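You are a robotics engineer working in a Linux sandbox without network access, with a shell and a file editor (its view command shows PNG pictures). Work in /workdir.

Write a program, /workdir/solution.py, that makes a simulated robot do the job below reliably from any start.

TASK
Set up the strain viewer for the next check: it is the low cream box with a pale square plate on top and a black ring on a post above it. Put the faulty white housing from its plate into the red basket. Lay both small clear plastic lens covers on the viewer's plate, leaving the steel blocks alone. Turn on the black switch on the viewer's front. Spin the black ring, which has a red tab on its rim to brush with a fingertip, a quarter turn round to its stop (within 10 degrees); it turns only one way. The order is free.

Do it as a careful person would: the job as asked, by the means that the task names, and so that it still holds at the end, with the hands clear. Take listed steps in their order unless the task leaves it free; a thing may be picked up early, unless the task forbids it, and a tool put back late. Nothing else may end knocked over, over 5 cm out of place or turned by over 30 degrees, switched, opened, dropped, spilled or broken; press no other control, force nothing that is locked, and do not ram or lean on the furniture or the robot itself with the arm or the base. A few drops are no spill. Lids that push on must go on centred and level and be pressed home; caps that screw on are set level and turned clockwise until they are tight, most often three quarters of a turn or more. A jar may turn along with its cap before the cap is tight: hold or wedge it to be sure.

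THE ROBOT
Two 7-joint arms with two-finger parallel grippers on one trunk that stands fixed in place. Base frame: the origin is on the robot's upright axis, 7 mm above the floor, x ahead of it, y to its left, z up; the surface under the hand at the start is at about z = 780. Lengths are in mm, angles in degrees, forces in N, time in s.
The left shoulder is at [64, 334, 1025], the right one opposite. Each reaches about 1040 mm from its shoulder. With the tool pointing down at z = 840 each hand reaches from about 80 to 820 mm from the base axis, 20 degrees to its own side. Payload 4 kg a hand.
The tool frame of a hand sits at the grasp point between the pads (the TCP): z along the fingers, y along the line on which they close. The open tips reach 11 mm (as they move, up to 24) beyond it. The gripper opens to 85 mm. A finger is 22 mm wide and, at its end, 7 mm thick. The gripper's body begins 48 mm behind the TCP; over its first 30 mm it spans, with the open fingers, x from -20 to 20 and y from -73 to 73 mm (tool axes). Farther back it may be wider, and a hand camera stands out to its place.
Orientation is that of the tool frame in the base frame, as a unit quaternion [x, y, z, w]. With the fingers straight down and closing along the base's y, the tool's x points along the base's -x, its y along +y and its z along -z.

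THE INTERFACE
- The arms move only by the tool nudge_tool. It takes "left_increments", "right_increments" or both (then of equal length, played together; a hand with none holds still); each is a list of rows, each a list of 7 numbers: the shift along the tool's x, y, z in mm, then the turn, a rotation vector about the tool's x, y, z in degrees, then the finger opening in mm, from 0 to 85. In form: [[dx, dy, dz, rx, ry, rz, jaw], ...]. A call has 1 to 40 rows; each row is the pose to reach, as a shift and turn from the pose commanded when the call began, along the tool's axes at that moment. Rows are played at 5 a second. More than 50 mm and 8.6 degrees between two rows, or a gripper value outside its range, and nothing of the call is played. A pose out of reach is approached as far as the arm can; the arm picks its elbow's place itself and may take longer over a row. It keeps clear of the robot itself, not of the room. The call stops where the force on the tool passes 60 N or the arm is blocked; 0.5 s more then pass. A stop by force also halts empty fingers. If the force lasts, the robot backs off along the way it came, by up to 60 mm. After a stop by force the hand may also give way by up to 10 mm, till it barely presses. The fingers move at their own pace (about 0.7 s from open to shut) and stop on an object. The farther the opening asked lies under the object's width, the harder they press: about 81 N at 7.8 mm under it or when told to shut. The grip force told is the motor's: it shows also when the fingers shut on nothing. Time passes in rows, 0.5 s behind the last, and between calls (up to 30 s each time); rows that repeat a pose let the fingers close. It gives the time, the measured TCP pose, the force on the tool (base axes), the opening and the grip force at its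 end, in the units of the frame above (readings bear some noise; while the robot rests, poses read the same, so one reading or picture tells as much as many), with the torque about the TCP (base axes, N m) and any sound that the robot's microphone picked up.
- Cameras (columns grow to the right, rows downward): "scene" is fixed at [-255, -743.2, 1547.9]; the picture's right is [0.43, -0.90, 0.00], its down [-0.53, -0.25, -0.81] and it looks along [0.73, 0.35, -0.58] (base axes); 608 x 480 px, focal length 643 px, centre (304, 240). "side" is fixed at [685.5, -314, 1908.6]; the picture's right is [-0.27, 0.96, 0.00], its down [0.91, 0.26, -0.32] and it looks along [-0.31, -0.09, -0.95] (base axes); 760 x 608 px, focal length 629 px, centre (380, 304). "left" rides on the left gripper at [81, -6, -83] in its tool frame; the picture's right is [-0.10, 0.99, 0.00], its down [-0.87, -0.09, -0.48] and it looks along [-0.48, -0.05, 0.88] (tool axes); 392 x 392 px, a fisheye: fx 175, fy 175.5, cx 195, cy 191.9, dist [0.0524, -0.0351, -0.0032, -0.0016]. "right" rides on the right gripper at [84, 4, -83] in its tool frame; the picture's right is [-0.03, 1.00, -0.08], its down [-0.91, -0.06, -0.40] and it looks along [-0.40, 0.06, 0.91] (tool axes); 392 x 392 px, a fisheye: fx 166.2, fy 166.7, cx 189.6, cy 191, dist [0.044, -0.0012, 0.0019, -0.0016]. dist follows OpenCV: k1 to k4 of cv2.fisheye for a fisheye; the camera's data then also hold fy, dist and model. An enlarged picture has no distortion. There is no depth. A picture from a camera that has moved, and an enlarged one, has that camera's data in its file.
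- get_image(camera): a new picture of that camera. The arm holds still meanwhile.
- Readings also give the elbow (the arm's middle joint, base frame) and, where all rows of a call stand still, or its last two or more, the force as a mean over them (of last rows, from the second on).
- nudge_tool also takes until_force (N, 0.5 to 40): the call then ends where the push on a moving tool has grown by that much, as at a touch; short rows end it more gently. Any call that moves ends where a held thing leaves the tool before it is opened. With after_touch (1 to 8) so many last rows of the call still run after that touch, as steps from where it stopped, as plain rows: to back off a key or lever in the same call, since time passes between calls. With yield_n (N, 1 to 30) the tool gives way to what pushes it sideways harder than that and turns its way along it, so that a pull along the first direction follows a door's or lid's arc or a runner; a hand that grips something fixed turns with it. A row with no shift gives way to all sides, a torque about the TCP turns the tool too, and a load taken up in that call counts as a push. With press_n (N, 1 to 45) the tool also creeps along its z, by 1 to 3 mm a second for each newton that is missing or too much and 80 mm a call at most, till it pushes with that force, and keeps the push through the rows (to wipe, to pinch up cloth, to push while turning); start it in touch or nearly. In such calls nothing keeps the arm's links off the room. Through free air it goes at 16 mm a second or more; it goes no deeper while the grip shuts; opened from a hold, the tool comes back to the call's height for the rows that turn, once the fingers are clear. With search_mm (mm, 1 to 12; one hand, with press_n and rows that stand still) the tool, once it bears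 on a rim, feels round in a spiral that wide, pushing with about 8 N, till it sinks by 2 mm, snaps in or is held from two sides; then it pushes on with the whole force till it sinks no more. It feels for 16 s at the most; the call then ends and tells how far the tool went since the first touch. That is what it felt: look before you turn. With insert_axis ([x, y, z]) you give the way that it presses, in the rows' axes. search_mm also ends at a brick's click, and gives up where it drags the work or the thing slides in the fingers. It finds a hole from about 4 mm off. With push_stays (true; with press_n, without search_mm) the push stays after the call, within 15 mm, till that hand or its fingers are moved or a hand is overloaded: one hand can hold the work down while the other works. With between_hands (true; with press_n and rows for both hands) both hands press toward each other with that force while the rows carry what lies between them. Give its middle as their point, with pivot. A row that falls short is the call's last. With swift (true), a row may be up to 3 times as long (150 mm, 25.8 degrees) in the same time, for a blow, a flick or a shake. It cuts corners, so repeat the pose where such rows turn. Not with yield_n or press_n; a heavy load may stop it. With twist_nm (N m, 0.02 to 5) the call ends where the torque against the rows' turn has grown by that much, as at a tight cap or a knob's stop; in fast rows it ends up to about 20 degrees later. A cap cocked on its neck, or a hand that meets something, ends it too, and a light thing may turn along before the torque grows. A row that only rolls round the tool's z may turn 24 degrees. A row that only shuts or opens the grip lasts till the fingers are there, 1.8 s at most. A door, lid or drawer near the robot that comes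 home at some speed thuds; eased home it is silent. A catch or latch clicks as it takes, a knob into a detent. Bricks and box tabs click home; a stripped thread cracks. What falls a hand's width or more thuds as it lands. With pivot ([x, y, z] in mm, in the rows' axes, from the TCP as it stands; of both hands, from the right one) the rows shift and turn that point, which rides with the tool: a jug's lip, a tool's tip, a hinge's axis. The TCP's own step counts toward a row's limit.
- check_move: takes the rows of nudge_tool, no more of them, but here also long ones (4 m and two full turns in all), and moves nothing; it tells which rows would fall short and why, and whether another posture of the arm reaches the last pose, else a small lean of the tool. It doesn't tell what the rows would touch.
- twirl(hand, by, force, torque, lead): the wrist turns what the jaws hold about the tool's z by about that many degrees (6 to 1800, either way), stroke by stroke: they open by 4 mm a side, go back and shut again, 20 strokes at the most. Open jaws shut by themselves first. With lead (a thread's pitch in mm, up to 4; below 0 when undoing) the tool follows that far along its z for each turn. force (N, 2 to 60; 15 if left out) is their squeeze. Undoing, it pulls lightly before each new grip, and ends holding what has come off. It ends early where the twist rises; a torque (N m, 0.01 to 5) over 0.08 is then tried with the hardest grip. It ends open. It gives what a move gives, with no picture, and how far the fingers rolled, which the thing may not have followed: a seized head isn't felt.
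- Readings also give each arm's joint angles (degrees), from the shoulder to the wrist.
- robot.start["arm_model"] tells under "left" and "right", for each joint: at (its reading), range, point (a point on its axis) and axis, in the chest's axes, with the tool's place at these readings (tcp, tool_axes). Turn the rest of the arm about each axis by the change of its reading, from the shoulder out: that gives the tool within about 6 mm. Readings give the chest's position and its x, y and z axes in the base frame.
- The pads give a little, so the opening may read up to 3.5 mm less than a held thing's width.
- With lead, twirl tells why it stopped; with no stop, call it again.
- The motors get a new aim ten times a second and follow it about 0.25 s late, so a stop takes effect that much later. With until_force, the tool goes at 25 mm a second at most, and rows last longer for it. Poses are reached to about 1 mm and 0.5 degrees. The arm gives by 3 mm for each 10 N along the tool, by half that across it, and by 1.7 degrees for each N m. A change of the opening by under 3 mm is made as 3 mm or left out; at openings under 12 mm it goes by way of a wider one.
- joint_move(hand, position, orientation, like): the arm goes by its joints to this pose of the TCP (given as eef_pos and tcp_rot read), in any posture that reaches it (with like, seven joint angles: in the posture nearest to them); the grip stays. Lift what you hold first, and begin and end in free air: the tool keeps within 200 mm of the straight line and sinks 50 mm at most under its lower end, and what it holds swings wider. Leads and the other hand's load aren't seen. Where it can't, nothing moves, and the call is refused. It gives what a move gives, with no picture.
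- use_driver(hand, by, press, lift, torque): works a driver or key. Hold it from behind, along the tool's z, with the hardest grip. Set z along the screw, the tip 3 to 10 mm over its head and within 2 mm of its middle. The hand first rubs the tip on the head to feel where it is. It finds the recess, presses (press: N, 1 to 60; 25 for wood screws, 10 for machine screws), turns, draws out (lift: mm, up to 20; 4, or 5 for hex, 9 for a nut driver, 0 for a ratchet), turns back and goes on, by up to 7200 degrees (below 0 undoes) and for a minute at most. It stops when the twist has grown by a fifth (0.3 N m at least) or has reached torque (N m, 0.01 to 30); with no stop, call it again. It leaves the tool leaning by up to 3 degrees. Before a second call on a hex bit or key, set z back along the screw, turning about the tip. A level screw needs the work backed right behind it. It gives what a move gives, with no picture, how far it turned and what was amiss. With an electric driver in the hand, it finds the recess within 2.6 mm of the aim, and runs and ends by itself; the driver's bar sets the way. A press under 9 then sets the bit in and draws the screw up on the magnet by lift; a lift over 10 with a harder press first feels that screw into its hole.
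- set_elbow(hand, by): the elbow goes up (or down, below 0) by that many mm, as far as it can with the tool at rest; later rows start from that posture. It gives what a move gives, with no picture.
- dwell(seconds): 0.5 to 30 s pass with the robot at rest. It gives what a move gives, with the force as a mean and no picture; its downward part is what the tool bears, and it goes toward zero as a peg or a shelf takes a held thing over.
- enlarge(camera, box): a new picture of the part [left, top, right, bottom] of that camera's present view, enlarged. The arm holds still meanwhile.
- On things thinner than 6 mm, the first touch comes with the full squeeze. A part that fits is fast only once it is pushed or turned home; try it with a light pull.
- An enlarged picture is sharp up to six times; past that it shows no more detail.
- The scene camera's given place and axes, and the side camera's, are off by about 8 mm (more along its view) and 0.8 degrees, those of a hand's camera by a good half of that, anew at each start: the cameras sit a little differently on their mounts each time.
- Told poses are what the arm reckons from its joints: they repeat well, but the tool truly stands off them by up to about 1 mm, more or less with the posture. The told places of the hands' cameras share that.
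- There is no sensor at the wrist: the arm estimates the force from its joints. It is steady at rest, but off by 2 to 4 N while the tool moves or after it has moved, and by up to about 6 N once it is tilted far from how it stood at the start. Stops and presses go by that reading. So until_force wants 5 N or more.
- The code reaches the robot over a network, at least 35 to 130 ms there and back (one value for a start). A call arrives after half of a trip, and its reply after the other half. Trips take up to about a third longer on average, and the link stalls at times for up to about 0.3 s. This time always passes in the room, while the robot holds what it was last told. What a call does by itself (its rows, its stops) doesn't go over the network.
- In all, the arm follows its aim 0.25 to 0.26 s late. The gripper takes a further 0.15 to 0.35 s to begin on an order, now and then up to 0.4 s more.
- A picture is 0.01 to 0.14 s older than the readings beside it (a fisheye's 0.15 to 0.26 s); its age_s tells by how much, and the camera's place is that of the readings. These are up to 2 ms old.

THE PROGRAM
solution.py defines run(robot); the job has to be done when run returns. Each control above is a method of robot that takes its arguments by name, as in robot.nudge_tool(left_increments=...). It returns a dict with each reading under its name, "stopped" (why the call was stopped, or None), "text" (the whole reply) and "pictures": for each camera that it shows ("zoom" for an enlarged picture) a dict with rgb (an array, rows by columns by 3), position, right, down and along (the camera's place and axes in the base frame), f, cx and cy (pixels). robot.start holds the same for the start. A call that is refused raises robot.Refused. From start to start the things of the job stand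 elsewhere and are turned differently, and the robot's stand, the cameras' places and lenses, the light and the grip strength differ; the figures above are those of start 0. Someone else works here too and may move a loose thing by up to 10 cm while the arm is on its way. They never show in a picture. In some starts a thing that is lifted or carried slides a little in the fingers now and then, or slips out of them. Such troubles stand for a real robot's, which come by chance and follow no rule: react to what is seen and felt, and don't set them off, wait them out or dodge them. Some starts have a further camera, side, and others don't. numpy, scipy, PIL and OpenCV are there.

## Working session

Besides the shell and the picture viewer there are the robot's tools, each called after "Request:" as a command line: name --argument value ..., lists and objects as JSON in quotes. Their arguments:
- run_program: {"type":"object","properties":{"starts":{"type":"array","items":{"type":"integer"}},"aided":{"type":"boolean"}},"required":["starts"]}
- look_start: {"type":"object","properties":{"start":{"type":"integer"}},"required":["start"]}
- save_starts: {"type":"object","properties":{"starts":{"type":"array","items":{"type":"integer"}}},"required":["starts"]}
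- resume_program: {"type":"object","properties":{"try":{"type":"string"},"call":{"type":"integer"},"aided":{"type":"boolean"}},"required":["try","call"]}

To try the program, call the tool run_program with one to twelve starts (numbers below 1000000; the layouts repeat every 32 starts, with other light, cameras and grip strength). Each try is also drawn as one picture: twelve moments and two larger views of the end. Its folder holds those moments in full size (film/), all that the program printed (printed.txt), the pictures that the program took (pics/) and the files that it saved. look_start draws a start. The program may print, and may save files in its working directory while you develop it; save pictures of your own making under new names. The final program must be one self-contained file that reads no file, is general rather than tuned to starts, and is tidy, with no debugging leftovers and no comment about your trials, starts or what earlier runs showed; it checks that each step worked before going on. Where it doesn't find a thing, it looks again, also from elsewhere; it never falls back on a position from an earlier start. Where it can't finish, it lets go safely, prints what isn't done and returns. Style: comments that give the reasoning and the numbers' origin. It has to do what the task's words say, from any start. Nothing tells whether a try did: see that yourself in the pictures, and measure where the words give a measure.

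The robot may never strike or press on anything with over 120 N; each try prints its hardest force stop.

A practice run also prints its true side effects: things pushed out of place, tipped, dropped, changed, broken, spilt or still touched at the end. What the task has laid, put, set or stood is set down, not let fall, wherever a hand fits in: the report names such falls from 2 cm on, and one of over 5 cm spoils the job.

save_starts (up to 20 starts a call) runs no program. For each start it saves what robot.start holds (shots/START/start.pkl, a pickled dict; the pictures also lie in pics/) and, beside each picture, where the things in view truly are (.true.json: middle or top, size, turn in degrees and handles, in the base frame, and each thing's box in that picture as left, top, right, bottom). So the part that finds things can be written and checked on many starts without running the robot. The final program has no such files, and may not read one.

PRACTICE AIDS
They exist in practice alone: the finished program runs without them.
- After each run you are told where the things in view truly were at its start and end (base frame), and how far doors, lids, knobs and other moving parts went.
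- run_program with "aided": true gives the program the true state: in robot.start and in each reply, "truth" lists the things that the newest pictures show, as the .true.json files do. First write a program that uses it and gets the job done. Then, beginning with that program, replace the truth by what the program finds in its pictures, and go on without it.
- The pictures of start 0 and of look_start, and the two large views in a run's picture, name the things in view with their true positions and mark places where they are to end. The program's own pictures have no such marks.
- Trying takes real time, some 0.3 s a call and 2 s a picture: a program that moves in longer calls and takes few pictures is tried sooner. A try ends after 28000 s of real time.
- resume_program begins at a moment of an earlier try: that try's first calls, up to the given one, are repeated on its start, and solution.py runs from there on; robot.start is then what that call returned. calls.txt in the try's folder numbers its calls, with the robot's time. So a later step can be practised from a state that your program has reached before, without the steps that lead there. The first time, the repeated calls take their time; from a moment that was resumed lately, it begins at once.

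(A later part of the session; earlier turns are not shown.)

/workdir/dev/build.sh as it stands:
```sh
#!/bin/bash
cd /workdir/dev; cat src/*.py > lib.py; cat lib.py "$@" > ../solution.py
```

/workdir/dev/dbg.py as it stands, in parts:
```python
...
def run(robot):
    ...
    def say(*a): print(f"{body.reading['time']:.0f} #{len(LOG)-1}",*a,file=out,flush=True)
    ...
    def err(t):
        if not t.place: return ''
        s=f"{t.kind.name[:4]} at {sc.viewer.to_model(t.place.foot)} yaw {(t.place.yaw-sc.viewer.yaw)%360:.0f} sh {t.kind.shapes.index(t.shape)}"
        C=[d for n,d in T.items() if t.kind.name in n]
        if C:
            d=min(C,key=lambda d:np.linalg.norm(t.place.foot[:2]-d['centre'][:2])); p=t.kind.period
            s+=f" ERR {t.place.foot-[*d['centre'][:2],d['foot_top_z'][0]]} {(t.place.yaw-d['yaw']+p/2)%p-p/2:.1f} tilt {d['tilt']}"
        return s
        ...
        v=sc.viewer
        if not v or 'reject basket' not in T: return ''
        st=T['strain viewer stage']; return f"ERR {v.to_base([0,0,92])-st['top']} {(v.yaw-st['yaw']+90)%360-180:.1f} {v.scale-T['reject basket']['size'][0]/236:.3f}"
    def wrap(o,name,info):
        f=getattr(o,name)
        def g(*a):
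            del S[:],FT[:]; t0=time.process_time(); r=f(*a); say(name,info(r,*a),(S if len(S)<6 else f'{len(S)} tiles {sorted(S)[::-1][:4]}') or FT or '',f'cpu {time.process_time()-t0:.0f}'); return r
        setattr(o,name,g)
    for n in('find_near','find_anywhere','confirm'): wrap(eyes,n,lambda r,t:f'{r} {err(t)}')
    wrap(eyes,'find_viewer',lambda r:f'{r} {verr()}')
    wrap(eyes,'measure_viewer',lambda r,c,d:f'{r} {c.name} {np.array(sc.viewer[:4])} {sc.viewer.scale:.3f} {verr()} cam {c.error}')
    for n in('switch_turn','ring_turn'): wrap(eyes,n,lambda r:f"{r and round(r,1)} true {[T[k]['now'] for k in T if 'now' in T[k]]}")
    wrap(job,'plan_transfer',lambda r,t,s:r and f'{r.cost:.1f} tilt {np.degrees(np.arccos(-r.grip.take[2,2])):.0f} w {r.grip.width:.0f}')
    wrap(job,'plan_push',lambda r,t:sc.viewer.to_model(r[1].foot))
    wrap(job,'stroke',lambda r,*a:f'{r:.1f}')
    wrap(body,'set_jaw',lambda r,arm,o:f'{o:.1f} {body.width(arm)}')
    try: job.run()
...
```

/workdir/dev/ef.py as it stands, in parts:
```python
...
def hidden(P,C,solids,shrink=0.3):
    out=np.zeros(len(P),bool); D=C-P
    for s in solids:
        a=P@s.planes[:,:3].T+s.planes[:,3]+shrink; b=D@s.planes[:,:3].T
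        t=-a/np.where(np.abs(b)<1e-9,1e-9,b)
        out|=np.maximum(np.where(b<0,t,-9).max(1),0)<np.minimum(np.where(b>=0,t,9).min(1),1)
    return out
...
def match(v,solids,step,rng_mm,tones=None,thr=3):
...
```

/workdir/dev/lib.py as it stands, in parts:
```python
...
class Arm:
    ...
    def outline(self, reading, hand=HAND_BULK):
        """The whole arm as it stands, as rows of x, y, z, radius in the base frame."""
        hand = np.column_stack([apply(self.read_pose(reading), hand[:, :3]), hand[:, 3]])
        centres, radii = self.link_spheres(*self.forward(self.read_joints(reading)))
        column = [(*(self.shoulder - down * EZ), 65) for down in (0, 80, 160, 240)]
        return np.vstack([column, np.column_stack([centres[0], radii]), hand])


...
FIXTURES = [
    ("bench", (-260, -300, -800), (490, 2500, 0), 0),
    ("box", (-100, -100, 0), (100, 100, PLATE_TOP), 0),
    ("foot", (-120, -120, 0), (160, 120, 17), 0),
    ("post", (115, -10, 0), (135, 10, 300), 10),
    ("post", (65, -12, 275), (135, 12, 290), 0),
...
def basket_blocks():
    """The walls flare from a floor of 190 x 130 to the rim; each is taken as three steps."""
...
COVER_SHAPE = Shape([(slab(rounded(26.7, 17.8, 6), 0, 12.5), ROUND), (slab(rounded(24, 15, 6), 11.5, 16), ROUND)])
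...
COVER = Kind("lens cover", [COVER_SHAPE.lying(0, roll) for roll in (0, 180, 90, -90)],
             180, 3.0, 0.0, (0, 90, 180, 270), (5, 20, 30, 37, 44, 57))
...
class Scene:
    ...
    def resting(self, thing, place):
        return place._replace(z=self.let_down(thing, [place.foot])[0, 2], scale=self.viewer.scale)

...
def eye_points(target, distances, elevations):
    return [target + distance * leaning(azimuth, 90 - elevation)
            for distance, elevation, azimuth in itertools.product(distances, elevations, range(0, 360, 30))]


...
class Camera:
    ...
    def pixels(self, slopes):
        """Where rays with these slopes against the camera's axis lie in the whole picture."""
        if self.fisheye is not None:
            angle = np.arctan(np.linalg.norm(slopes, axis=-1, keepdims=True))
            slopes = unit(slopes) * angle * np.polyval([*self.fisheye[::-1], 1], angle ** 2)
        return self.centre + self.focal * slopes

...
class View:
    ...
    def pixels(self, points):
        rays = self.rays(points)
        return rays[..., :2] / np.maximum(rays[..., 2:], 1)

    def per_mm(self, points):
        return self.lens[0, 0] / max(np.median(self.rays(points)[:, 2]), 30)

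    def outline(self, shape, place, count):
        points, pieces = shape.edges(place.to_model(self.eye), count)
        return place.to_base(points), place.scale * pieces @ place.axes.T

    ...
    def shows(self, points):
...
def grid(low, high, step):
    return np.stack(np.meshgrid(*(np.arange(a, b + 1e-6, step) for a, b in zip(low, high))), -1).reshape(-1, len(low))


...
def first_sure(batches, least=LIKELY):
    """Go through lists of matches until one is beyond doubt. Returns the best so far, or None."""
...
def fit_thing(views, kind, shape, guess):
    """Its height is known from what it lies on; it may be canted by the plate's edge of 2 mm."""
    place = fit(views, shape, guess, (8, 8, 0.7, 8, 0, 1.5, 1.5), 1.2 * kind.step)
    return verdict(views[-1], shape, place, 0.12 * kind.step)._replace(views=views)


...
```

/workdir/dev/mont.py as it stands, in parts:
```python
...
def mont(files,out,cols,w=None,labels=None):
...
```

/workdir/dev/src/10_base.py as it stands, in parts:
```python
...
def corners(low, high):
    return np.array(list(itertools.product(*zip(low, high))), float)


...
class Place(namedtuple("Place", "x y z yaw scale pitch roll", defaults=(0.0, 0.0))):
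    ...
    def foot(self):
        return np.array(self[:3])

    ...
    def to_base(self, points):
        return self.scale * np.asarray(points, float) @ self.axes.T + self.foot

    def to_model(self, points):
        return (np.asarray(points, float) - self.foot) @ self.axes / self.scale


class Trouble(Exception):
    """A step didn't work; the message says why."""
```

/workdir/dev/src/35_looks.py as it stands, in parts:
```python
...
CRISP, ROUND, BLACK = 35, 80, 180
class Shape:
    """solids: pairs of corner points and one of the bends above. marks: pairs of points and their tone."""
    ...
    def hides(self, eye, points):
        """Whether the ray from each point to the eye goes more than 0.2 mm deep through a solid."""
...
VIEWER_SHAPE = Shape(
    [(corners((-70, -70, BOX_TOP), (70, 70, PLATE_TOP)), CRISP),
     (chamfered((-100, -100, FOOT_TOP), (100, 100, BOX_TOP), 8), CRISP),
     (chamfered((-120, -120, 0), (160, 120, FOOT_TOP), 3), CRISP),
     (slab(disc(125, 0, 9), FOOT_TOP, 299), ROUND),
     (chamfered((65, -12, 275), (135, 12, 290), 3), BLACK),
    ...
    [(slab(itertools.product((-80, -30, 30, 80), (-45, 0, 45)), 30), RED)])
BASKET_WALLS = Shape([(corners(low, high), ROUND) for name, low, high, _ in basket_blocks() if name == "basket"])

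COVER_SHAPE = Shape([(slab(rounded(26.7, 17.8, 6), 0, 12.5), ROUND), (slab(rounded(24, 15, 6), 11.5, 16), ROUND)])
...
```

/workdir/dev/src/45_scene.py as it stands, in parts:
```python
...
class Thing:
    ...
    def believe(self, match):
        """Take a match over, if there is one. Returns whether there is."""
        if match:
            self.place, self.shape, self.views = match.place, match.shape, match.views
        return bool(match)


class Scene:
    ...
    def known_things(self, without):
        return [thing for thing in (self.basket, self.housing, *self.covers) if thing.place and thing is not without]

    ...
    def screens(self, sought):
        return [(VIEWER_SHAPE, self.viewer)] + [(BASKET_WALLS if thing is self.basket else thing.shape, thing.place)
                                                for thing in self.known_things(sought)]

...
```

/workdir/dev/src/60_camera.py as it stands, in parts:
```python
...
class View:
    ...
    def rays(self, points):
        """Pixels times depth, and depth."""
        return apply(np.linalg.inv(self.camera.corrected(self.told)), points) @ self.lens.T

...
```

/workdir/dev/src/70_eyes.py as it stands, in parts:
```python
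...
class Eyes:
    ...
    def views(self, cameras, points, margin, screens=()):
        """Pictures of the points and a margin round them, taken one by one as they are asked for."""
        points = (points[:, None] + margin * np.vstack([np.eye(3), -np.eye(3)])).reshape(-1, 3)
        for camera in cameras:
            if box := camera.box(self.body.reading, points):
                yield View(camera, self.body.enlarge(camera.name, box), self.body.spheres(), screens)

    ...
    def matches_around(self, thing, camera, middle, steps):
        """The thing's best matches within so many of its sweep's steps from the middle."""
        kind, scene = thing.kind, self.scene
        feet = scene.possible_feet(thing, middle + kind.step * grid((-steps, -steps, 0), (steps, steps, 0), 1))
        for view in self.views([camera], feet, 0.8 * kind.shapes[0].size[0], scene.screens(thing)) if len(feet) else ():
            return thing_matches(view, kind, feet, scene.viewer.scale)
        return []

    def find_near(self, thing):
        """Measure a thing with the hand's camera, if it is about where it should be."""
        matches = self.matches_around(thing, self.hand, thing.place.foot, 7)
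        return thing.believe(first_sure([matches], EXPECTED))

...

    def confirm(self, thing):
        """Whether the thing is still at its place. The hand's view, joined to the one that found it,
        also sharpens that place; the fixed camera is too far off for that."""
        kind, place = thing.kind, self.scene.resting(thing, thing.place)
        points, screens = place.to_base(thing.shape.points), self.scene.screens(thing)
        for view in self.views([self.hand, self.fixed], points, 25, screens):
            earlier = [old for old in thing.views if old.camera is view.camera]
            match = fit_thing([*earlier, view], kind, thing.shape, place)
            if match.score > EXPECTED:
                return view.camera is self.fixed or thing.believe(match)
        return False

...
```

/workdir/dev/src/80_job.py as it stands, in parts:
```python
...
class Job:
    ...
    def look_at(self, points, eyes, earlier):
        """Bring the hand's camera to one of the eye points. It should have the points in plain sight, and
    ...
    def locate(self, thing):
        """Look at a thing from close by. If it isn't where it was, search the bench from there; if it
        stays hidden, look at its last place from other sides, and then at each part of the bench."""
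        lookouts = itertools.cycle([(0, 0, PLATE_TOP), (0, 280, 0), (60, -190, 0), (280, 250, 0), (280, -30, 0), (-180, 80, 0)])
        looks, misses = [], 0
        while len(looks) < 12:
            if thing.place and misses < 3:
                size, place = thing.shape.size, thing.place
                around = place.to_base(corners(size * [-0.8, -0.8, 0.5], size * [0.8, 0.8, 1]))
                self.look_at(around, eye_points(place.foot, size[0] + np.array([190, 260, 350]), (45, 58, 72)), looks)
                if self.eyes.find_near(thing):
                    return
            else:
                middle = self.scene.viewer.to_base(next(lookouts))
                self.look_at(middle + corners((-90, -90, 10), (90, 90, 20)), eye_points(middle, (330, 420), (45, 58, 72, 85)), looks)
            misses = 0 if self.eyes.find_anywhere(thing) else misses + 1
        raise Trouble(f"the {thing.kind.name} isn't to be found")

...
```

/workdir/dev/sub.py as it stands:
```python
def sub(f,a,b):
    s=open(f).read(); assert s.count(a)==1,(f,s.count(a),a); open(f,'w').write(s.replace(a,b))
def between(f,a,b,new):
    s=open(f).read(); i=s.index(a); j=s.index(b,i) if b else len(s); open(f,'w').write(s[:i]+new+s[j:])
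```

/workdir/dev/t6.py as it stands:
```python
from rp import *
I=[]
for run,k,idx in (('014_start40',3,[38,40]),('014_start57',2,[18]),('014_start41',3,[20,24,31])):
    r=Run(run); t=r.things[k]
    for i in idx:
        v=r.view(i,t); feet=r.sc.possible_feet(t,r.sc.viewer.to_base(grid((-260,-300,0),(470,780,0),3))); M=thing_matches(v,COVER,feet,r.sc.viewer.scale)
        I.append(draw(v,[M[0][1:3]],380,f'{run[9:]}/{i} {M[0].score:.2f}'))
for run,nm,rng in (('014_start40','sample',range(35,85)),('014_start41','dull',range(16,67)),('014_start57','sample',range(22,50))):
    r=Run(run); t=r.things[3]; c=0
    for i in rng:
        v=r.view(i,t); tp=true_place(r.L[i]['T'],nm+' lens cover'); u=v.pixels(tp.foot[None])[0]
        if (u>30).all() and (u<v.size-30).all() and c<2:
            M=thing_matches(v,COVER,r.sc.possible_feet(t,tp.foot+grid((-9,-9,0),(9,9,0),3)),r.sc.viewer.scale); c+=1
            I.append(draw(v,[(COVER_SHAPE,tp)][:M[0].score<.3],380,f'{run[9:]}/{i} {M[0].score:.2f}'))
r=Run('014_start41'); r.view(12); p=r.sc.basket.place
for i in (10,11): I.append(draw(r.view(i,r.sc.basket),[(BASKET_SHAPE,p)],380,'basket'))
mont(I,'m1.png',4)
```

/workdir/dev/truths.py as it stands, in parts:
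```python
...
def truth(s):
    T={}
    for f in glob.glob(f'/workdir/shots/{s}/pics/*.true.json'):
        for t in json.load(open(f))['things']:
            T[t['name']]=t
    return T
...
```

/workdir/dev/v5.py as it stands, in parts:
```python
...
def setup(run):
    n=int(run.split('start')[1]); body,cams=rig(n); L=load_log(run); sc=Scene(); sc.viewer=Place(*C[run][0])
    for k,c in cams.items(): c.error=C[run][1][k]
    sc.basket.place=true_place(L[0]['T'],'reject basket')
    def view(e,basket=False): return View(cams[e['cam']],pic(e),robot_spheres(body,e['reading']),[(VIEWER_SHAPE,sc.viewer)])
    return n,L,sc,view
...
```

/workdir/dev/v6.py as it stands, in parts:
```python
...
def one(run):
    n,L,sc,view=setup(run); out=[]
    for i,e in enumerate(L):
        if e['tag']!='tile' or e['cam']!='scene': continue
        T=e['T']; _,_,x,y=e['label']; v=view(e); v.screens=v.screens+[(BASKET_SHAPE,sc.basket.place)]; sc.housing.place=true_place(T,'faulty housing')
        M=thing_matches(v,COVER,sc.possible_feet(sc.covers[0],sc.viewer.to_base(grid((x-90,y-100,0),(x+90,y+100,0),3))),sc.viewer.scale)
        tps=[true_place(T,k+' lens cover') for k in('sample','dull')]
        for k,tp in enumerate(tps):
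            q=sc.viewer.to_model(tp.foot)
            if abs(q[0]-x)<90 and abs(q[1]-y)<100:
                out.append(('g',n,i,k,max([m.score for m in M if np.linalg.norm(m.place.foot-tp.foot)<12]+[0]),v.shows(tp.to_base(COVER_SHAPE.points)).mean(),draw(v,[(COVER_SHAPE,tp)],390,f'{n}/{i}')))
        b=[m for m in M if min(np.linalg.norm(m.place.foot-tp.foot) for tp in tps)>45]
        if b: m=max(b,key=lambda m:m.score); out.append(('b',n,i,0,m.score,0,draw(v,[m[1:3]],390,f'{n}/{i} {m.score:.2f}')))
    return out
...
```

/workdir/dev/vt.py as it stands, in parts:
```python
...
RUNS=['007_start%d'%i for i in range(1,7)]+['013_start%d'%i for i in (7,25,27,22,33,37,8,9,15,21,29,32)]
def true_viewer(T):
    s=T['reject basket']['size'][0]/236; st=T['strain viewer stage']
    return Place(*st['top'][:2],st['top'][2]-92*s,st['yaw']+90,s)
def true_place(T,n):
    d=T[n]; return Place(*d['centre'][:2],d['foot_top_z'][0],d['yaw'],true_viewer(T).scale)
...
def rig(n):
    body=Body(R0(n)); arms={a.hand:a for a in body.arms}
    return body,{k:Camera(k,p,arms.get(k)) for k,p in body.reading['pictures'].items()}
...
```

View /workdir/dev/m1.png

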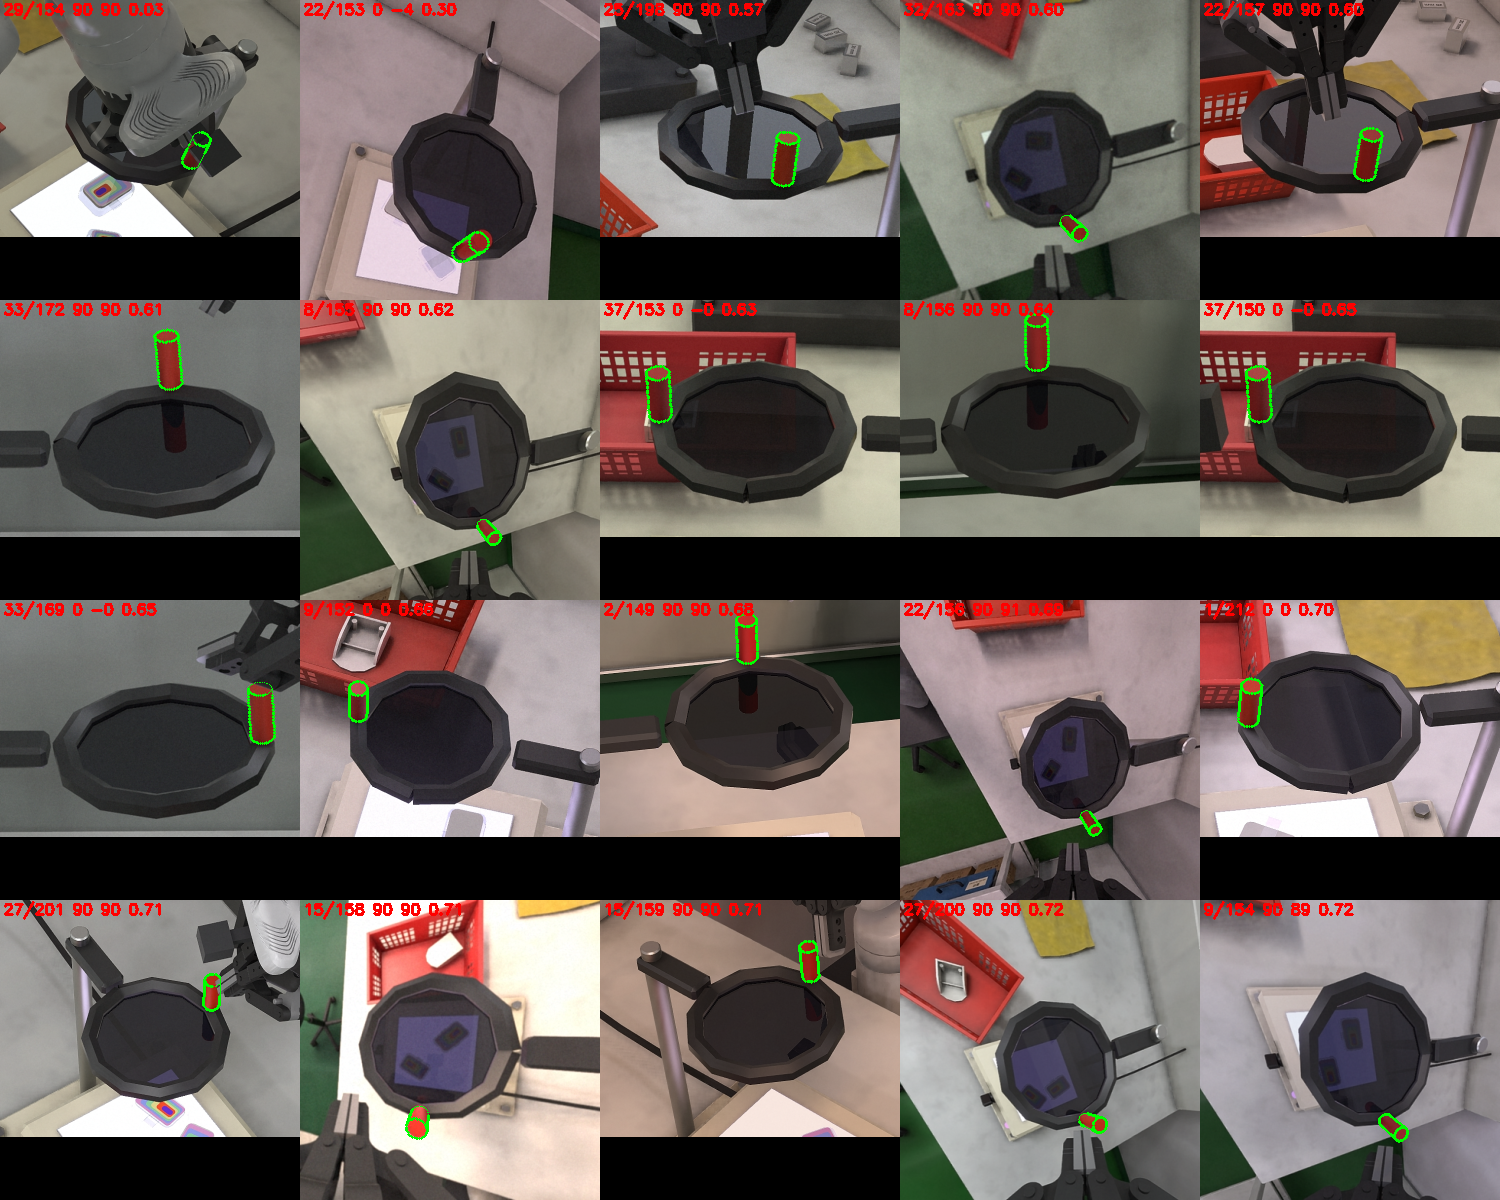

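```bash
cd /workdir/dev && export OMP_NUM_THREADS=1 OPENBLAS_NUM_THREADS=1 && sed -i 's/\[:M\[0\].score<.3\]/[:int(M[0].score<.3)]/' t6.py && python3 t6.py && echo ok
```

```text
ok
```

View /workdir/dev/m1.png

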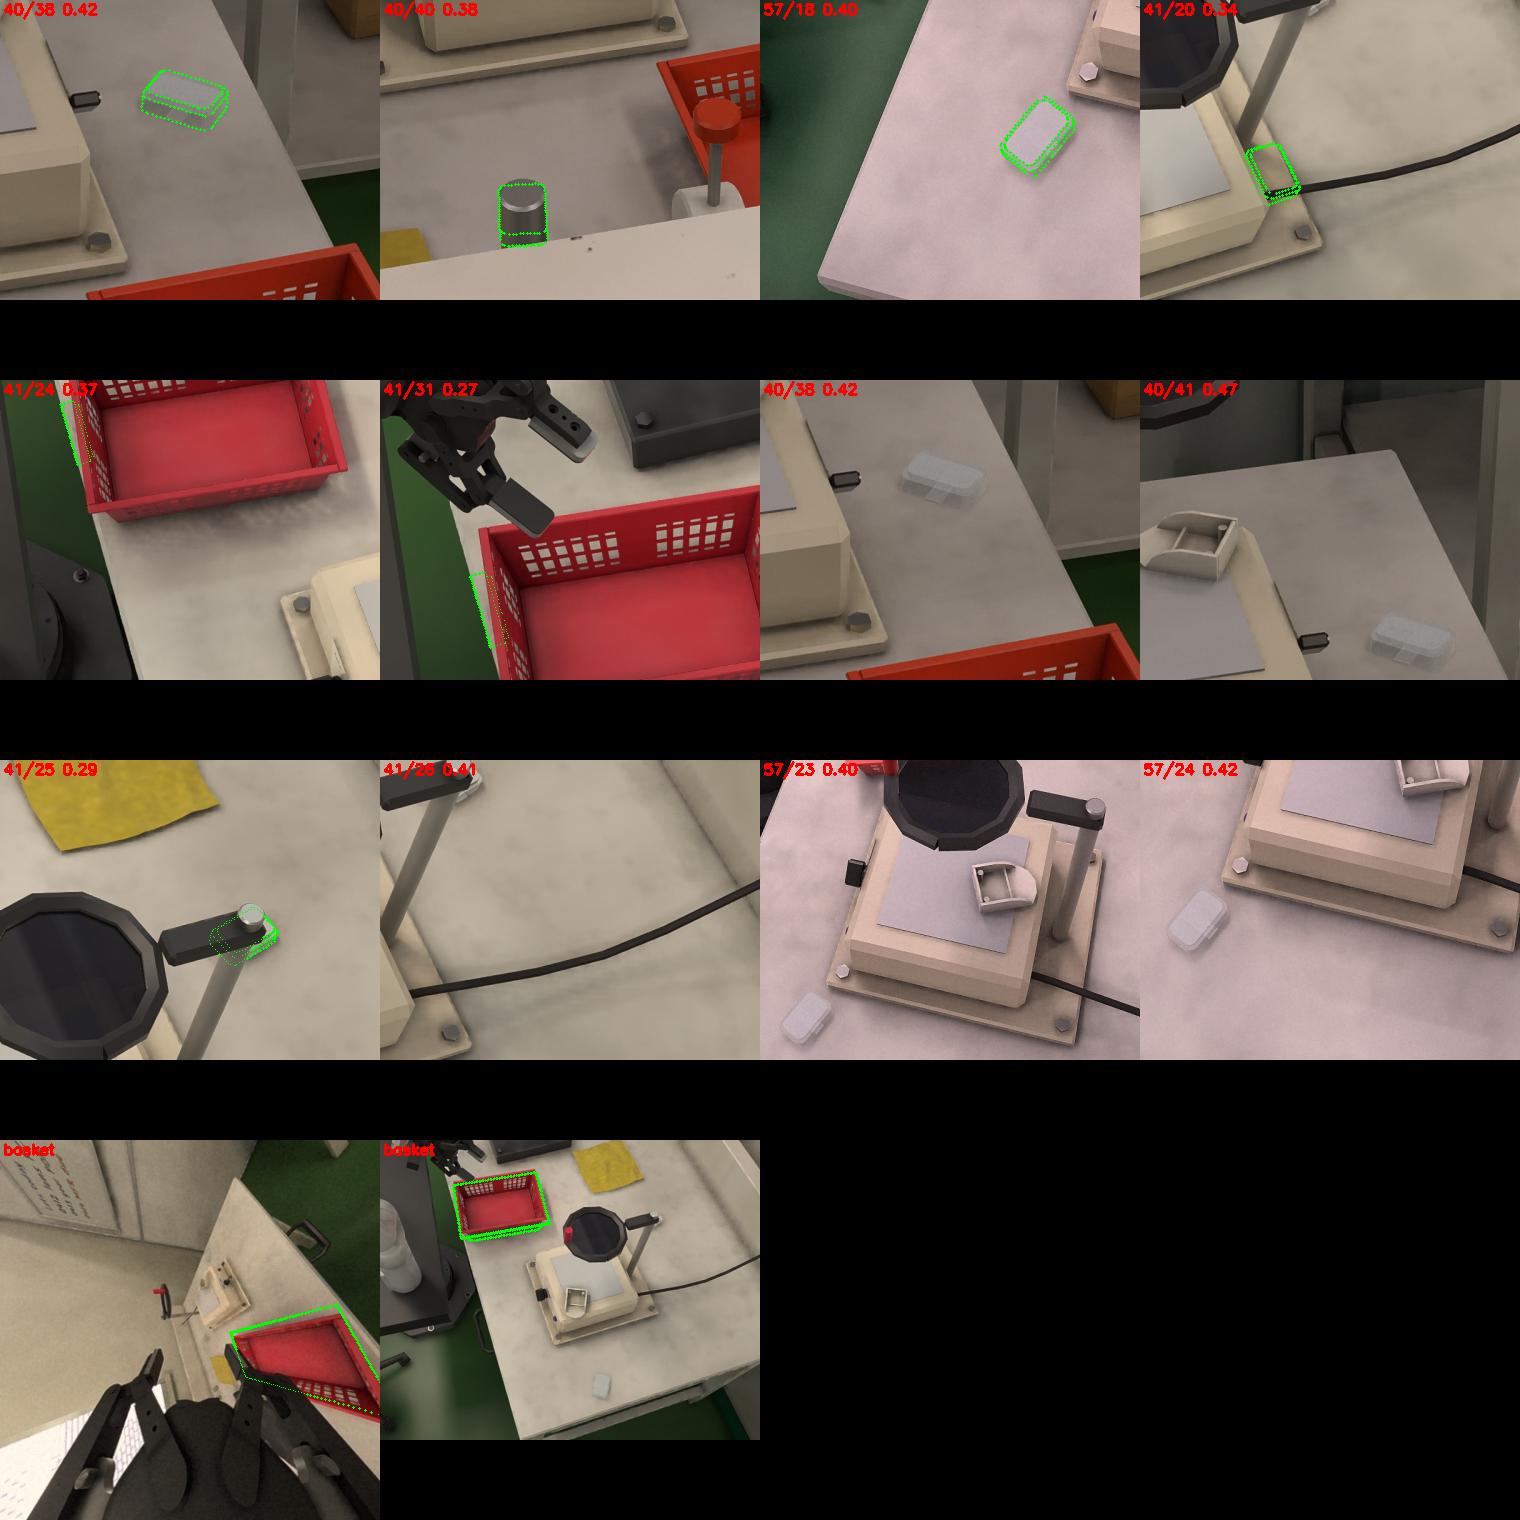

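```bash
cd /workdir/dev && export OMP_NUM_THREADS=1 OPENBLAS_NUM_THREADS=1 && cat > t7.py <<'E'
from v5 import *
I=[]; D=[]
for run in RUNS:
    n,L,sc,view=setup(run)
    for i,e in enumerate(L):
        if e['tag'] in('near','confirm','far') and 'cover' in e['label'][1]:
            tp=true_place(e['T'],e['label'][1]); v=view(e)
            if e['T'][e['label'][1]]['tilt']>5 or v.shows(tp.to_base(COVER_SHAPE.points)).mean()<.9: continue
            m=fit_thing([v],COVER,COVER_SHAPE,sc.resting(sc.covers[0],tp))
            D.append((run,i,e['label'][1][0],e['cam'][0]=='s',e['tag'],tuple(m.place),m.score,v.per_mm(tp.foot[None])))
            if e['label'][1][0]=='s' and e['tag']=='near' and e['cam']!='scene' and len(I)<16 and (len(I)==0 or last!=run):
                last=run; u=v.pixels(m.place.to_base(COVER_SHAPE.points)); c=(u.min(0)+u.max(0))/2; h=np.ptp(u,axis=0).max()*.65
                k=190/h; A=np.array([[k,0,190-k*c[0]],[0,k,190-k*c[1]]]); im=cv2.warpAffine(v.rgb[:,:,::-1],A,(380,380),flags=cv2.INTER_CUBIC); im=np.clip((im-np.median(im,axis=(0,1)))*3+128,0,255).astype(np.uint8); im2=im.copy()
                for p in v.pixels(v.outline(COVER_SHAPE,m.place,200)[0])@A[:,:2].T+A[:,2]: cv2.circle(im2,(int(p[0]),int(p[1])),1,(0,255,0),-1)
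                cv2.putText(im2,f'{m.score:.2f}',(3,14),0,.5,(0,0,255),2); I+=[im,im2]
pickle.dump(D,open('covers.pkl','wb')); mont(I[:12],'m1.png',4); print(len(D))
E
python3 t7.py
```

```text
400
```

View /workdir/dev/m1.png

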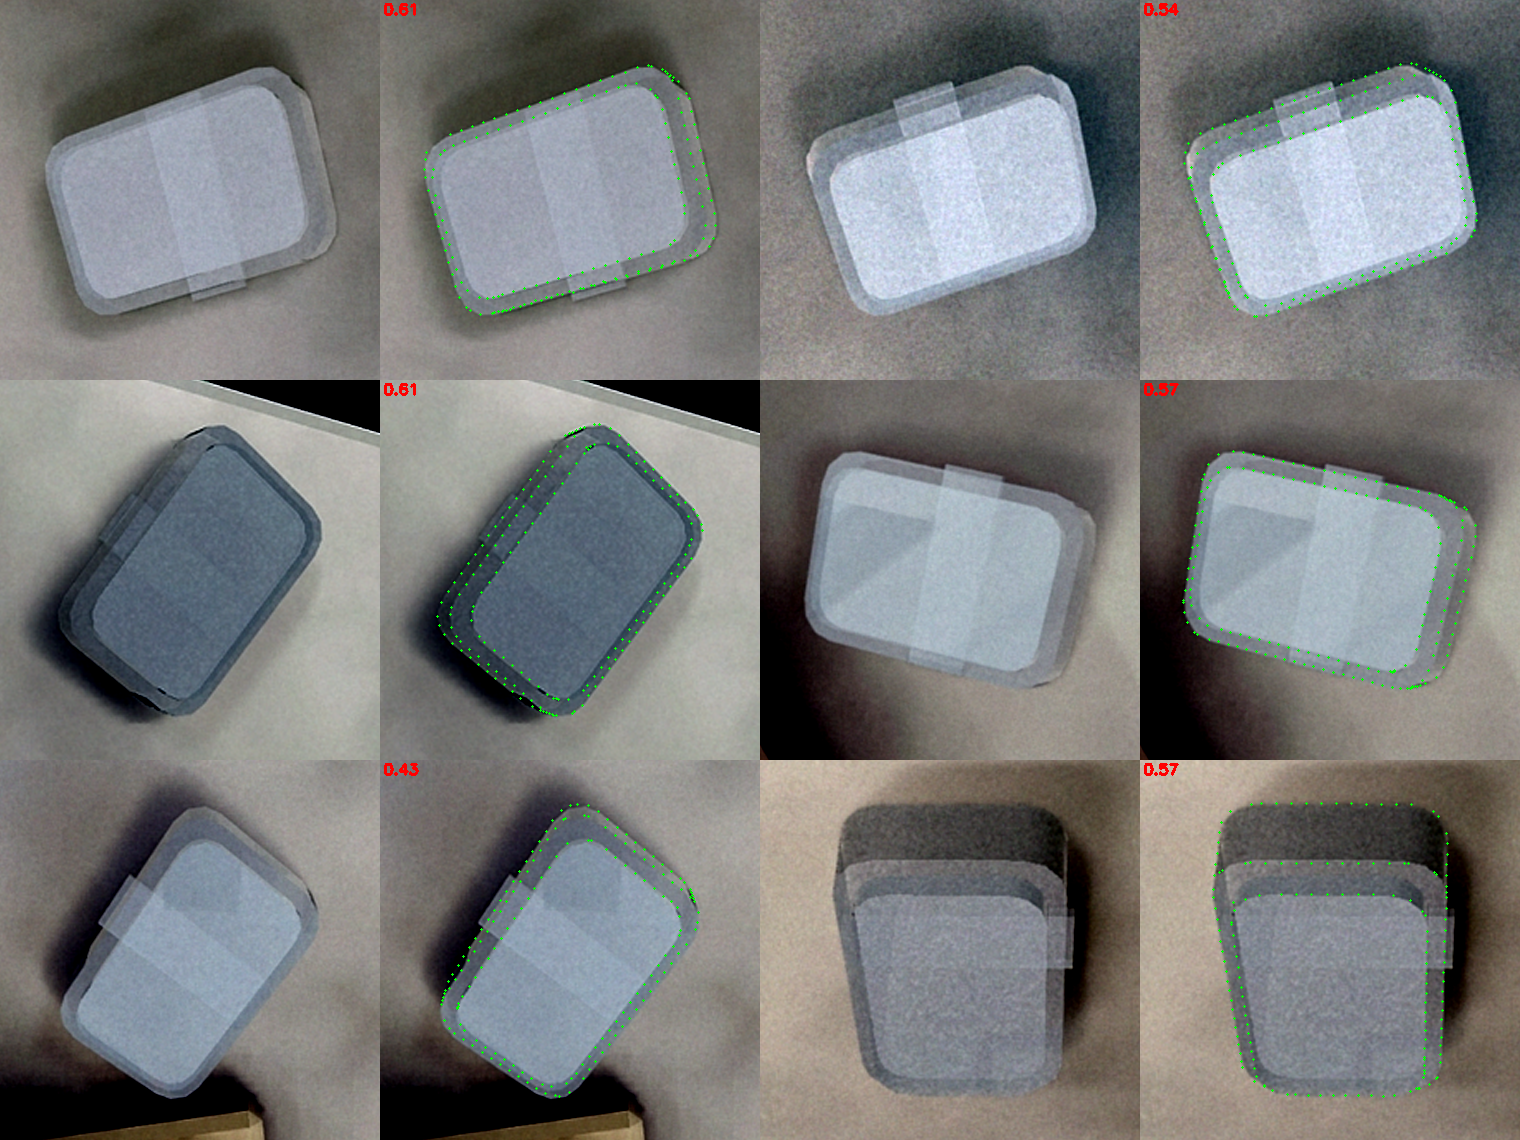

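```bash
cd /workdir/dev && export OMP_NUM_THREADS=1 OPENBLAS_NUM_THREADS=1 && python3 - <<'E'
from sub import *
f='src/70_eyes.py'
between(f,'    def find_near','    def confirm','''    def find_near(self, thing, camera):
        """Measure a thing, if it is about where it should be."""
        return thing.believe(first_sure([self.matches_around(thing, camera, thing.place.foot, 7)]))

    def find_anywhere(self, thing, ruled_out=()):
        """Go over the bench in squares, outward from the thing's last place. The first square alone
        covers the 10 cm by which someone may have moved it."""
        last = (thing.place or self.scene.viewer).foot
        middles = last + 70 * thing.kind.step * np.array(sorted(grid((-4, -4, 0), (4, 4, 0), 1), key=np.linalg.norm))
        squares = [(self.hand, last), *itertools.product([self.fixed], middles), *itertools.product([self.hand], middles[1:])]

        def is_new(match):
            return all(np.linalg.norm(match.place.foot - foot) > 15 for foot in ruled_out)

        found = thing.believe(first_sure(filter(is_new, self.matches_around(thing, *square, 35)) for square in squares))
        if found:     # near a square's border the fit may be off, so it gets a picture of its own
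            self.find_near(thing, thing.views[0].camera)
        return found

''')
f='src/80_job.py'
between(f,'        looks, misses = [], 0','        raise Trouble(f"the {thing.kind.name} isn\'t to be found")','''        looks, ruled_out, misses = [], [], 0
        while len(looks) < 15:
            if thing.place and (misses < 3 or misses % 3 == 2):
                size, place = thing.shape.size, thing.place
                around = place.to_base(corners(size * [-0.8, -0.8, 0.5], size * [0.8, 0.8, 1]))
                self.look_at(around, eye_points(place.foot, size[0] + np.array([190, 260, 350]), (45, 58, 72)), looks)
                if self.eyes.find_near(thing, self.eyes.hand):
                    return
                ruled_out.append(place.foot)
            else:
                middle = self.scene.viewer.to_base(next(lookouts))
                self.look_at(middle + corners((-90, -90, 10), (90, 90, 20)), eye_points(middle, (330, 420), (45, 58, 72, 85)), looks)
            misses = 0 if self.eyes.find_anywhere(thing, ruled_out) else misses + 1
''')
sub('src/35_looks.py','''BASKET_WALLS = Shape([(corners(low, high), ROUND) for name, low, high, _ in basket_blocks() if name == "basket"])
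''','')
open('src/35_looks.py','a').write('''# These only serve to tell what is hidden.
BASKET_WALLS = Shape([(corners(low, high), ROUND) for name, low, high, _ in basket_blocks() if name == "basket"])
GAUGE_AND_BOOTH = Shape([(corners(low, high), BLACK) for name, low, high, _ in FIXTURES if name in ("gauge", "light booth")])


''')
sub('src/35_looks.py','''

# These only serve''','''
# These only serve''')
sub('src/45_scene.py','''        return [(VIEWER_SHAPE, self.viewer)] + [(BASKET_WALLS if thing is self.basket else thing.shape, thing.place)
                                                for thing in self.known_things(sought)]''','''        things = [(BASKET_WALLS if thing is self.basket else thing.shape, thing.place) for thing in self.known_things(sought)]
        return [(VIEWER_SHAPE, self.viewer), (GAUGE_AND_BOOTH, self.viewer), *things]''')
sub('dbg.py',"lambda r,t:f'{r} {err(t)}')","lambda r,t,*a:f'{r} {err(t)}')")
sub('dbg.py',"del S[:],FT[:]; t0=time.process_time(); r=f(*a); say(name,info(r,*a),(S if len(S)<6 else f'{len(S)} tiles {sorted(S)[::-1][:4]}') or FT or '',","i,j=len(S),len(FT); t0=time.process_time(); r=f(*a); Z=S[i:]; say(name,info(r,*a),(Z if len(Z)<6 else f'{len(Z)} tiles {sorted(Z)[::-1][:4]}') or FT[j:] or '',")
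E
./build.sh dbg.py; cat > t8.py <<'E'
from vt import *
# does the block model hide, from the fixed camera, what is truly in its view?
for n in range(32):
    body,cams=rig(n); T=truth(n); V=true_viewer(T); eye=V.to_model(cams['scene'].told[:3,3])
    P=np.array([V.to_model(T[k]['centre']) for k in('faulty housing','reject basket','sample lens cover','dull lens cover')]); h=GAUGE_AND_BOOTH.hides(eye,P)
    if h.any(): print(n,eye,h,GAUGE_AND_BOOTH.hides(eye,grid((-260,-300,10),(470,450,10),20)).mean())
E
python3 t8.py
```

```text
2 [ 120.85  932.17 1113.79] [False  True False False] 0.06970128022759602
```

```bash
cd /workdir/dev && export OMP_NUM_THREADS=1 OPENBLAS_NUM_THREADS=1 && python3 - <<'E'
from sub import *
f='src/60_camera.py'
between(f,"            ends = np.stack([points - pieces / 2","        to_robot, radii",'''            ends = np.stack([points - pieces / 2, points + pieces / 2], axis=1)[self.frames(points)]
            if len(ends):
                width = int(2 * self.per_mm(ends[:, 0])) + 2
                cv2.polylines(mask, list(self.pixels(ends).round().astype(np.int32)), False, 0, width)
        return mask

    def frames(self, points):
        pixels = self.pixels(points)
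        return ((pixels > 2) & (pixels < self.size - 3)).all(1) & (self.rays(points)[:, 2] > 30)

    def shows(self, points):
        shown = self.frames(points)
''')
E
./build.sh dbg.py; python3 t6.py && echo ok
```

```text
ok
```

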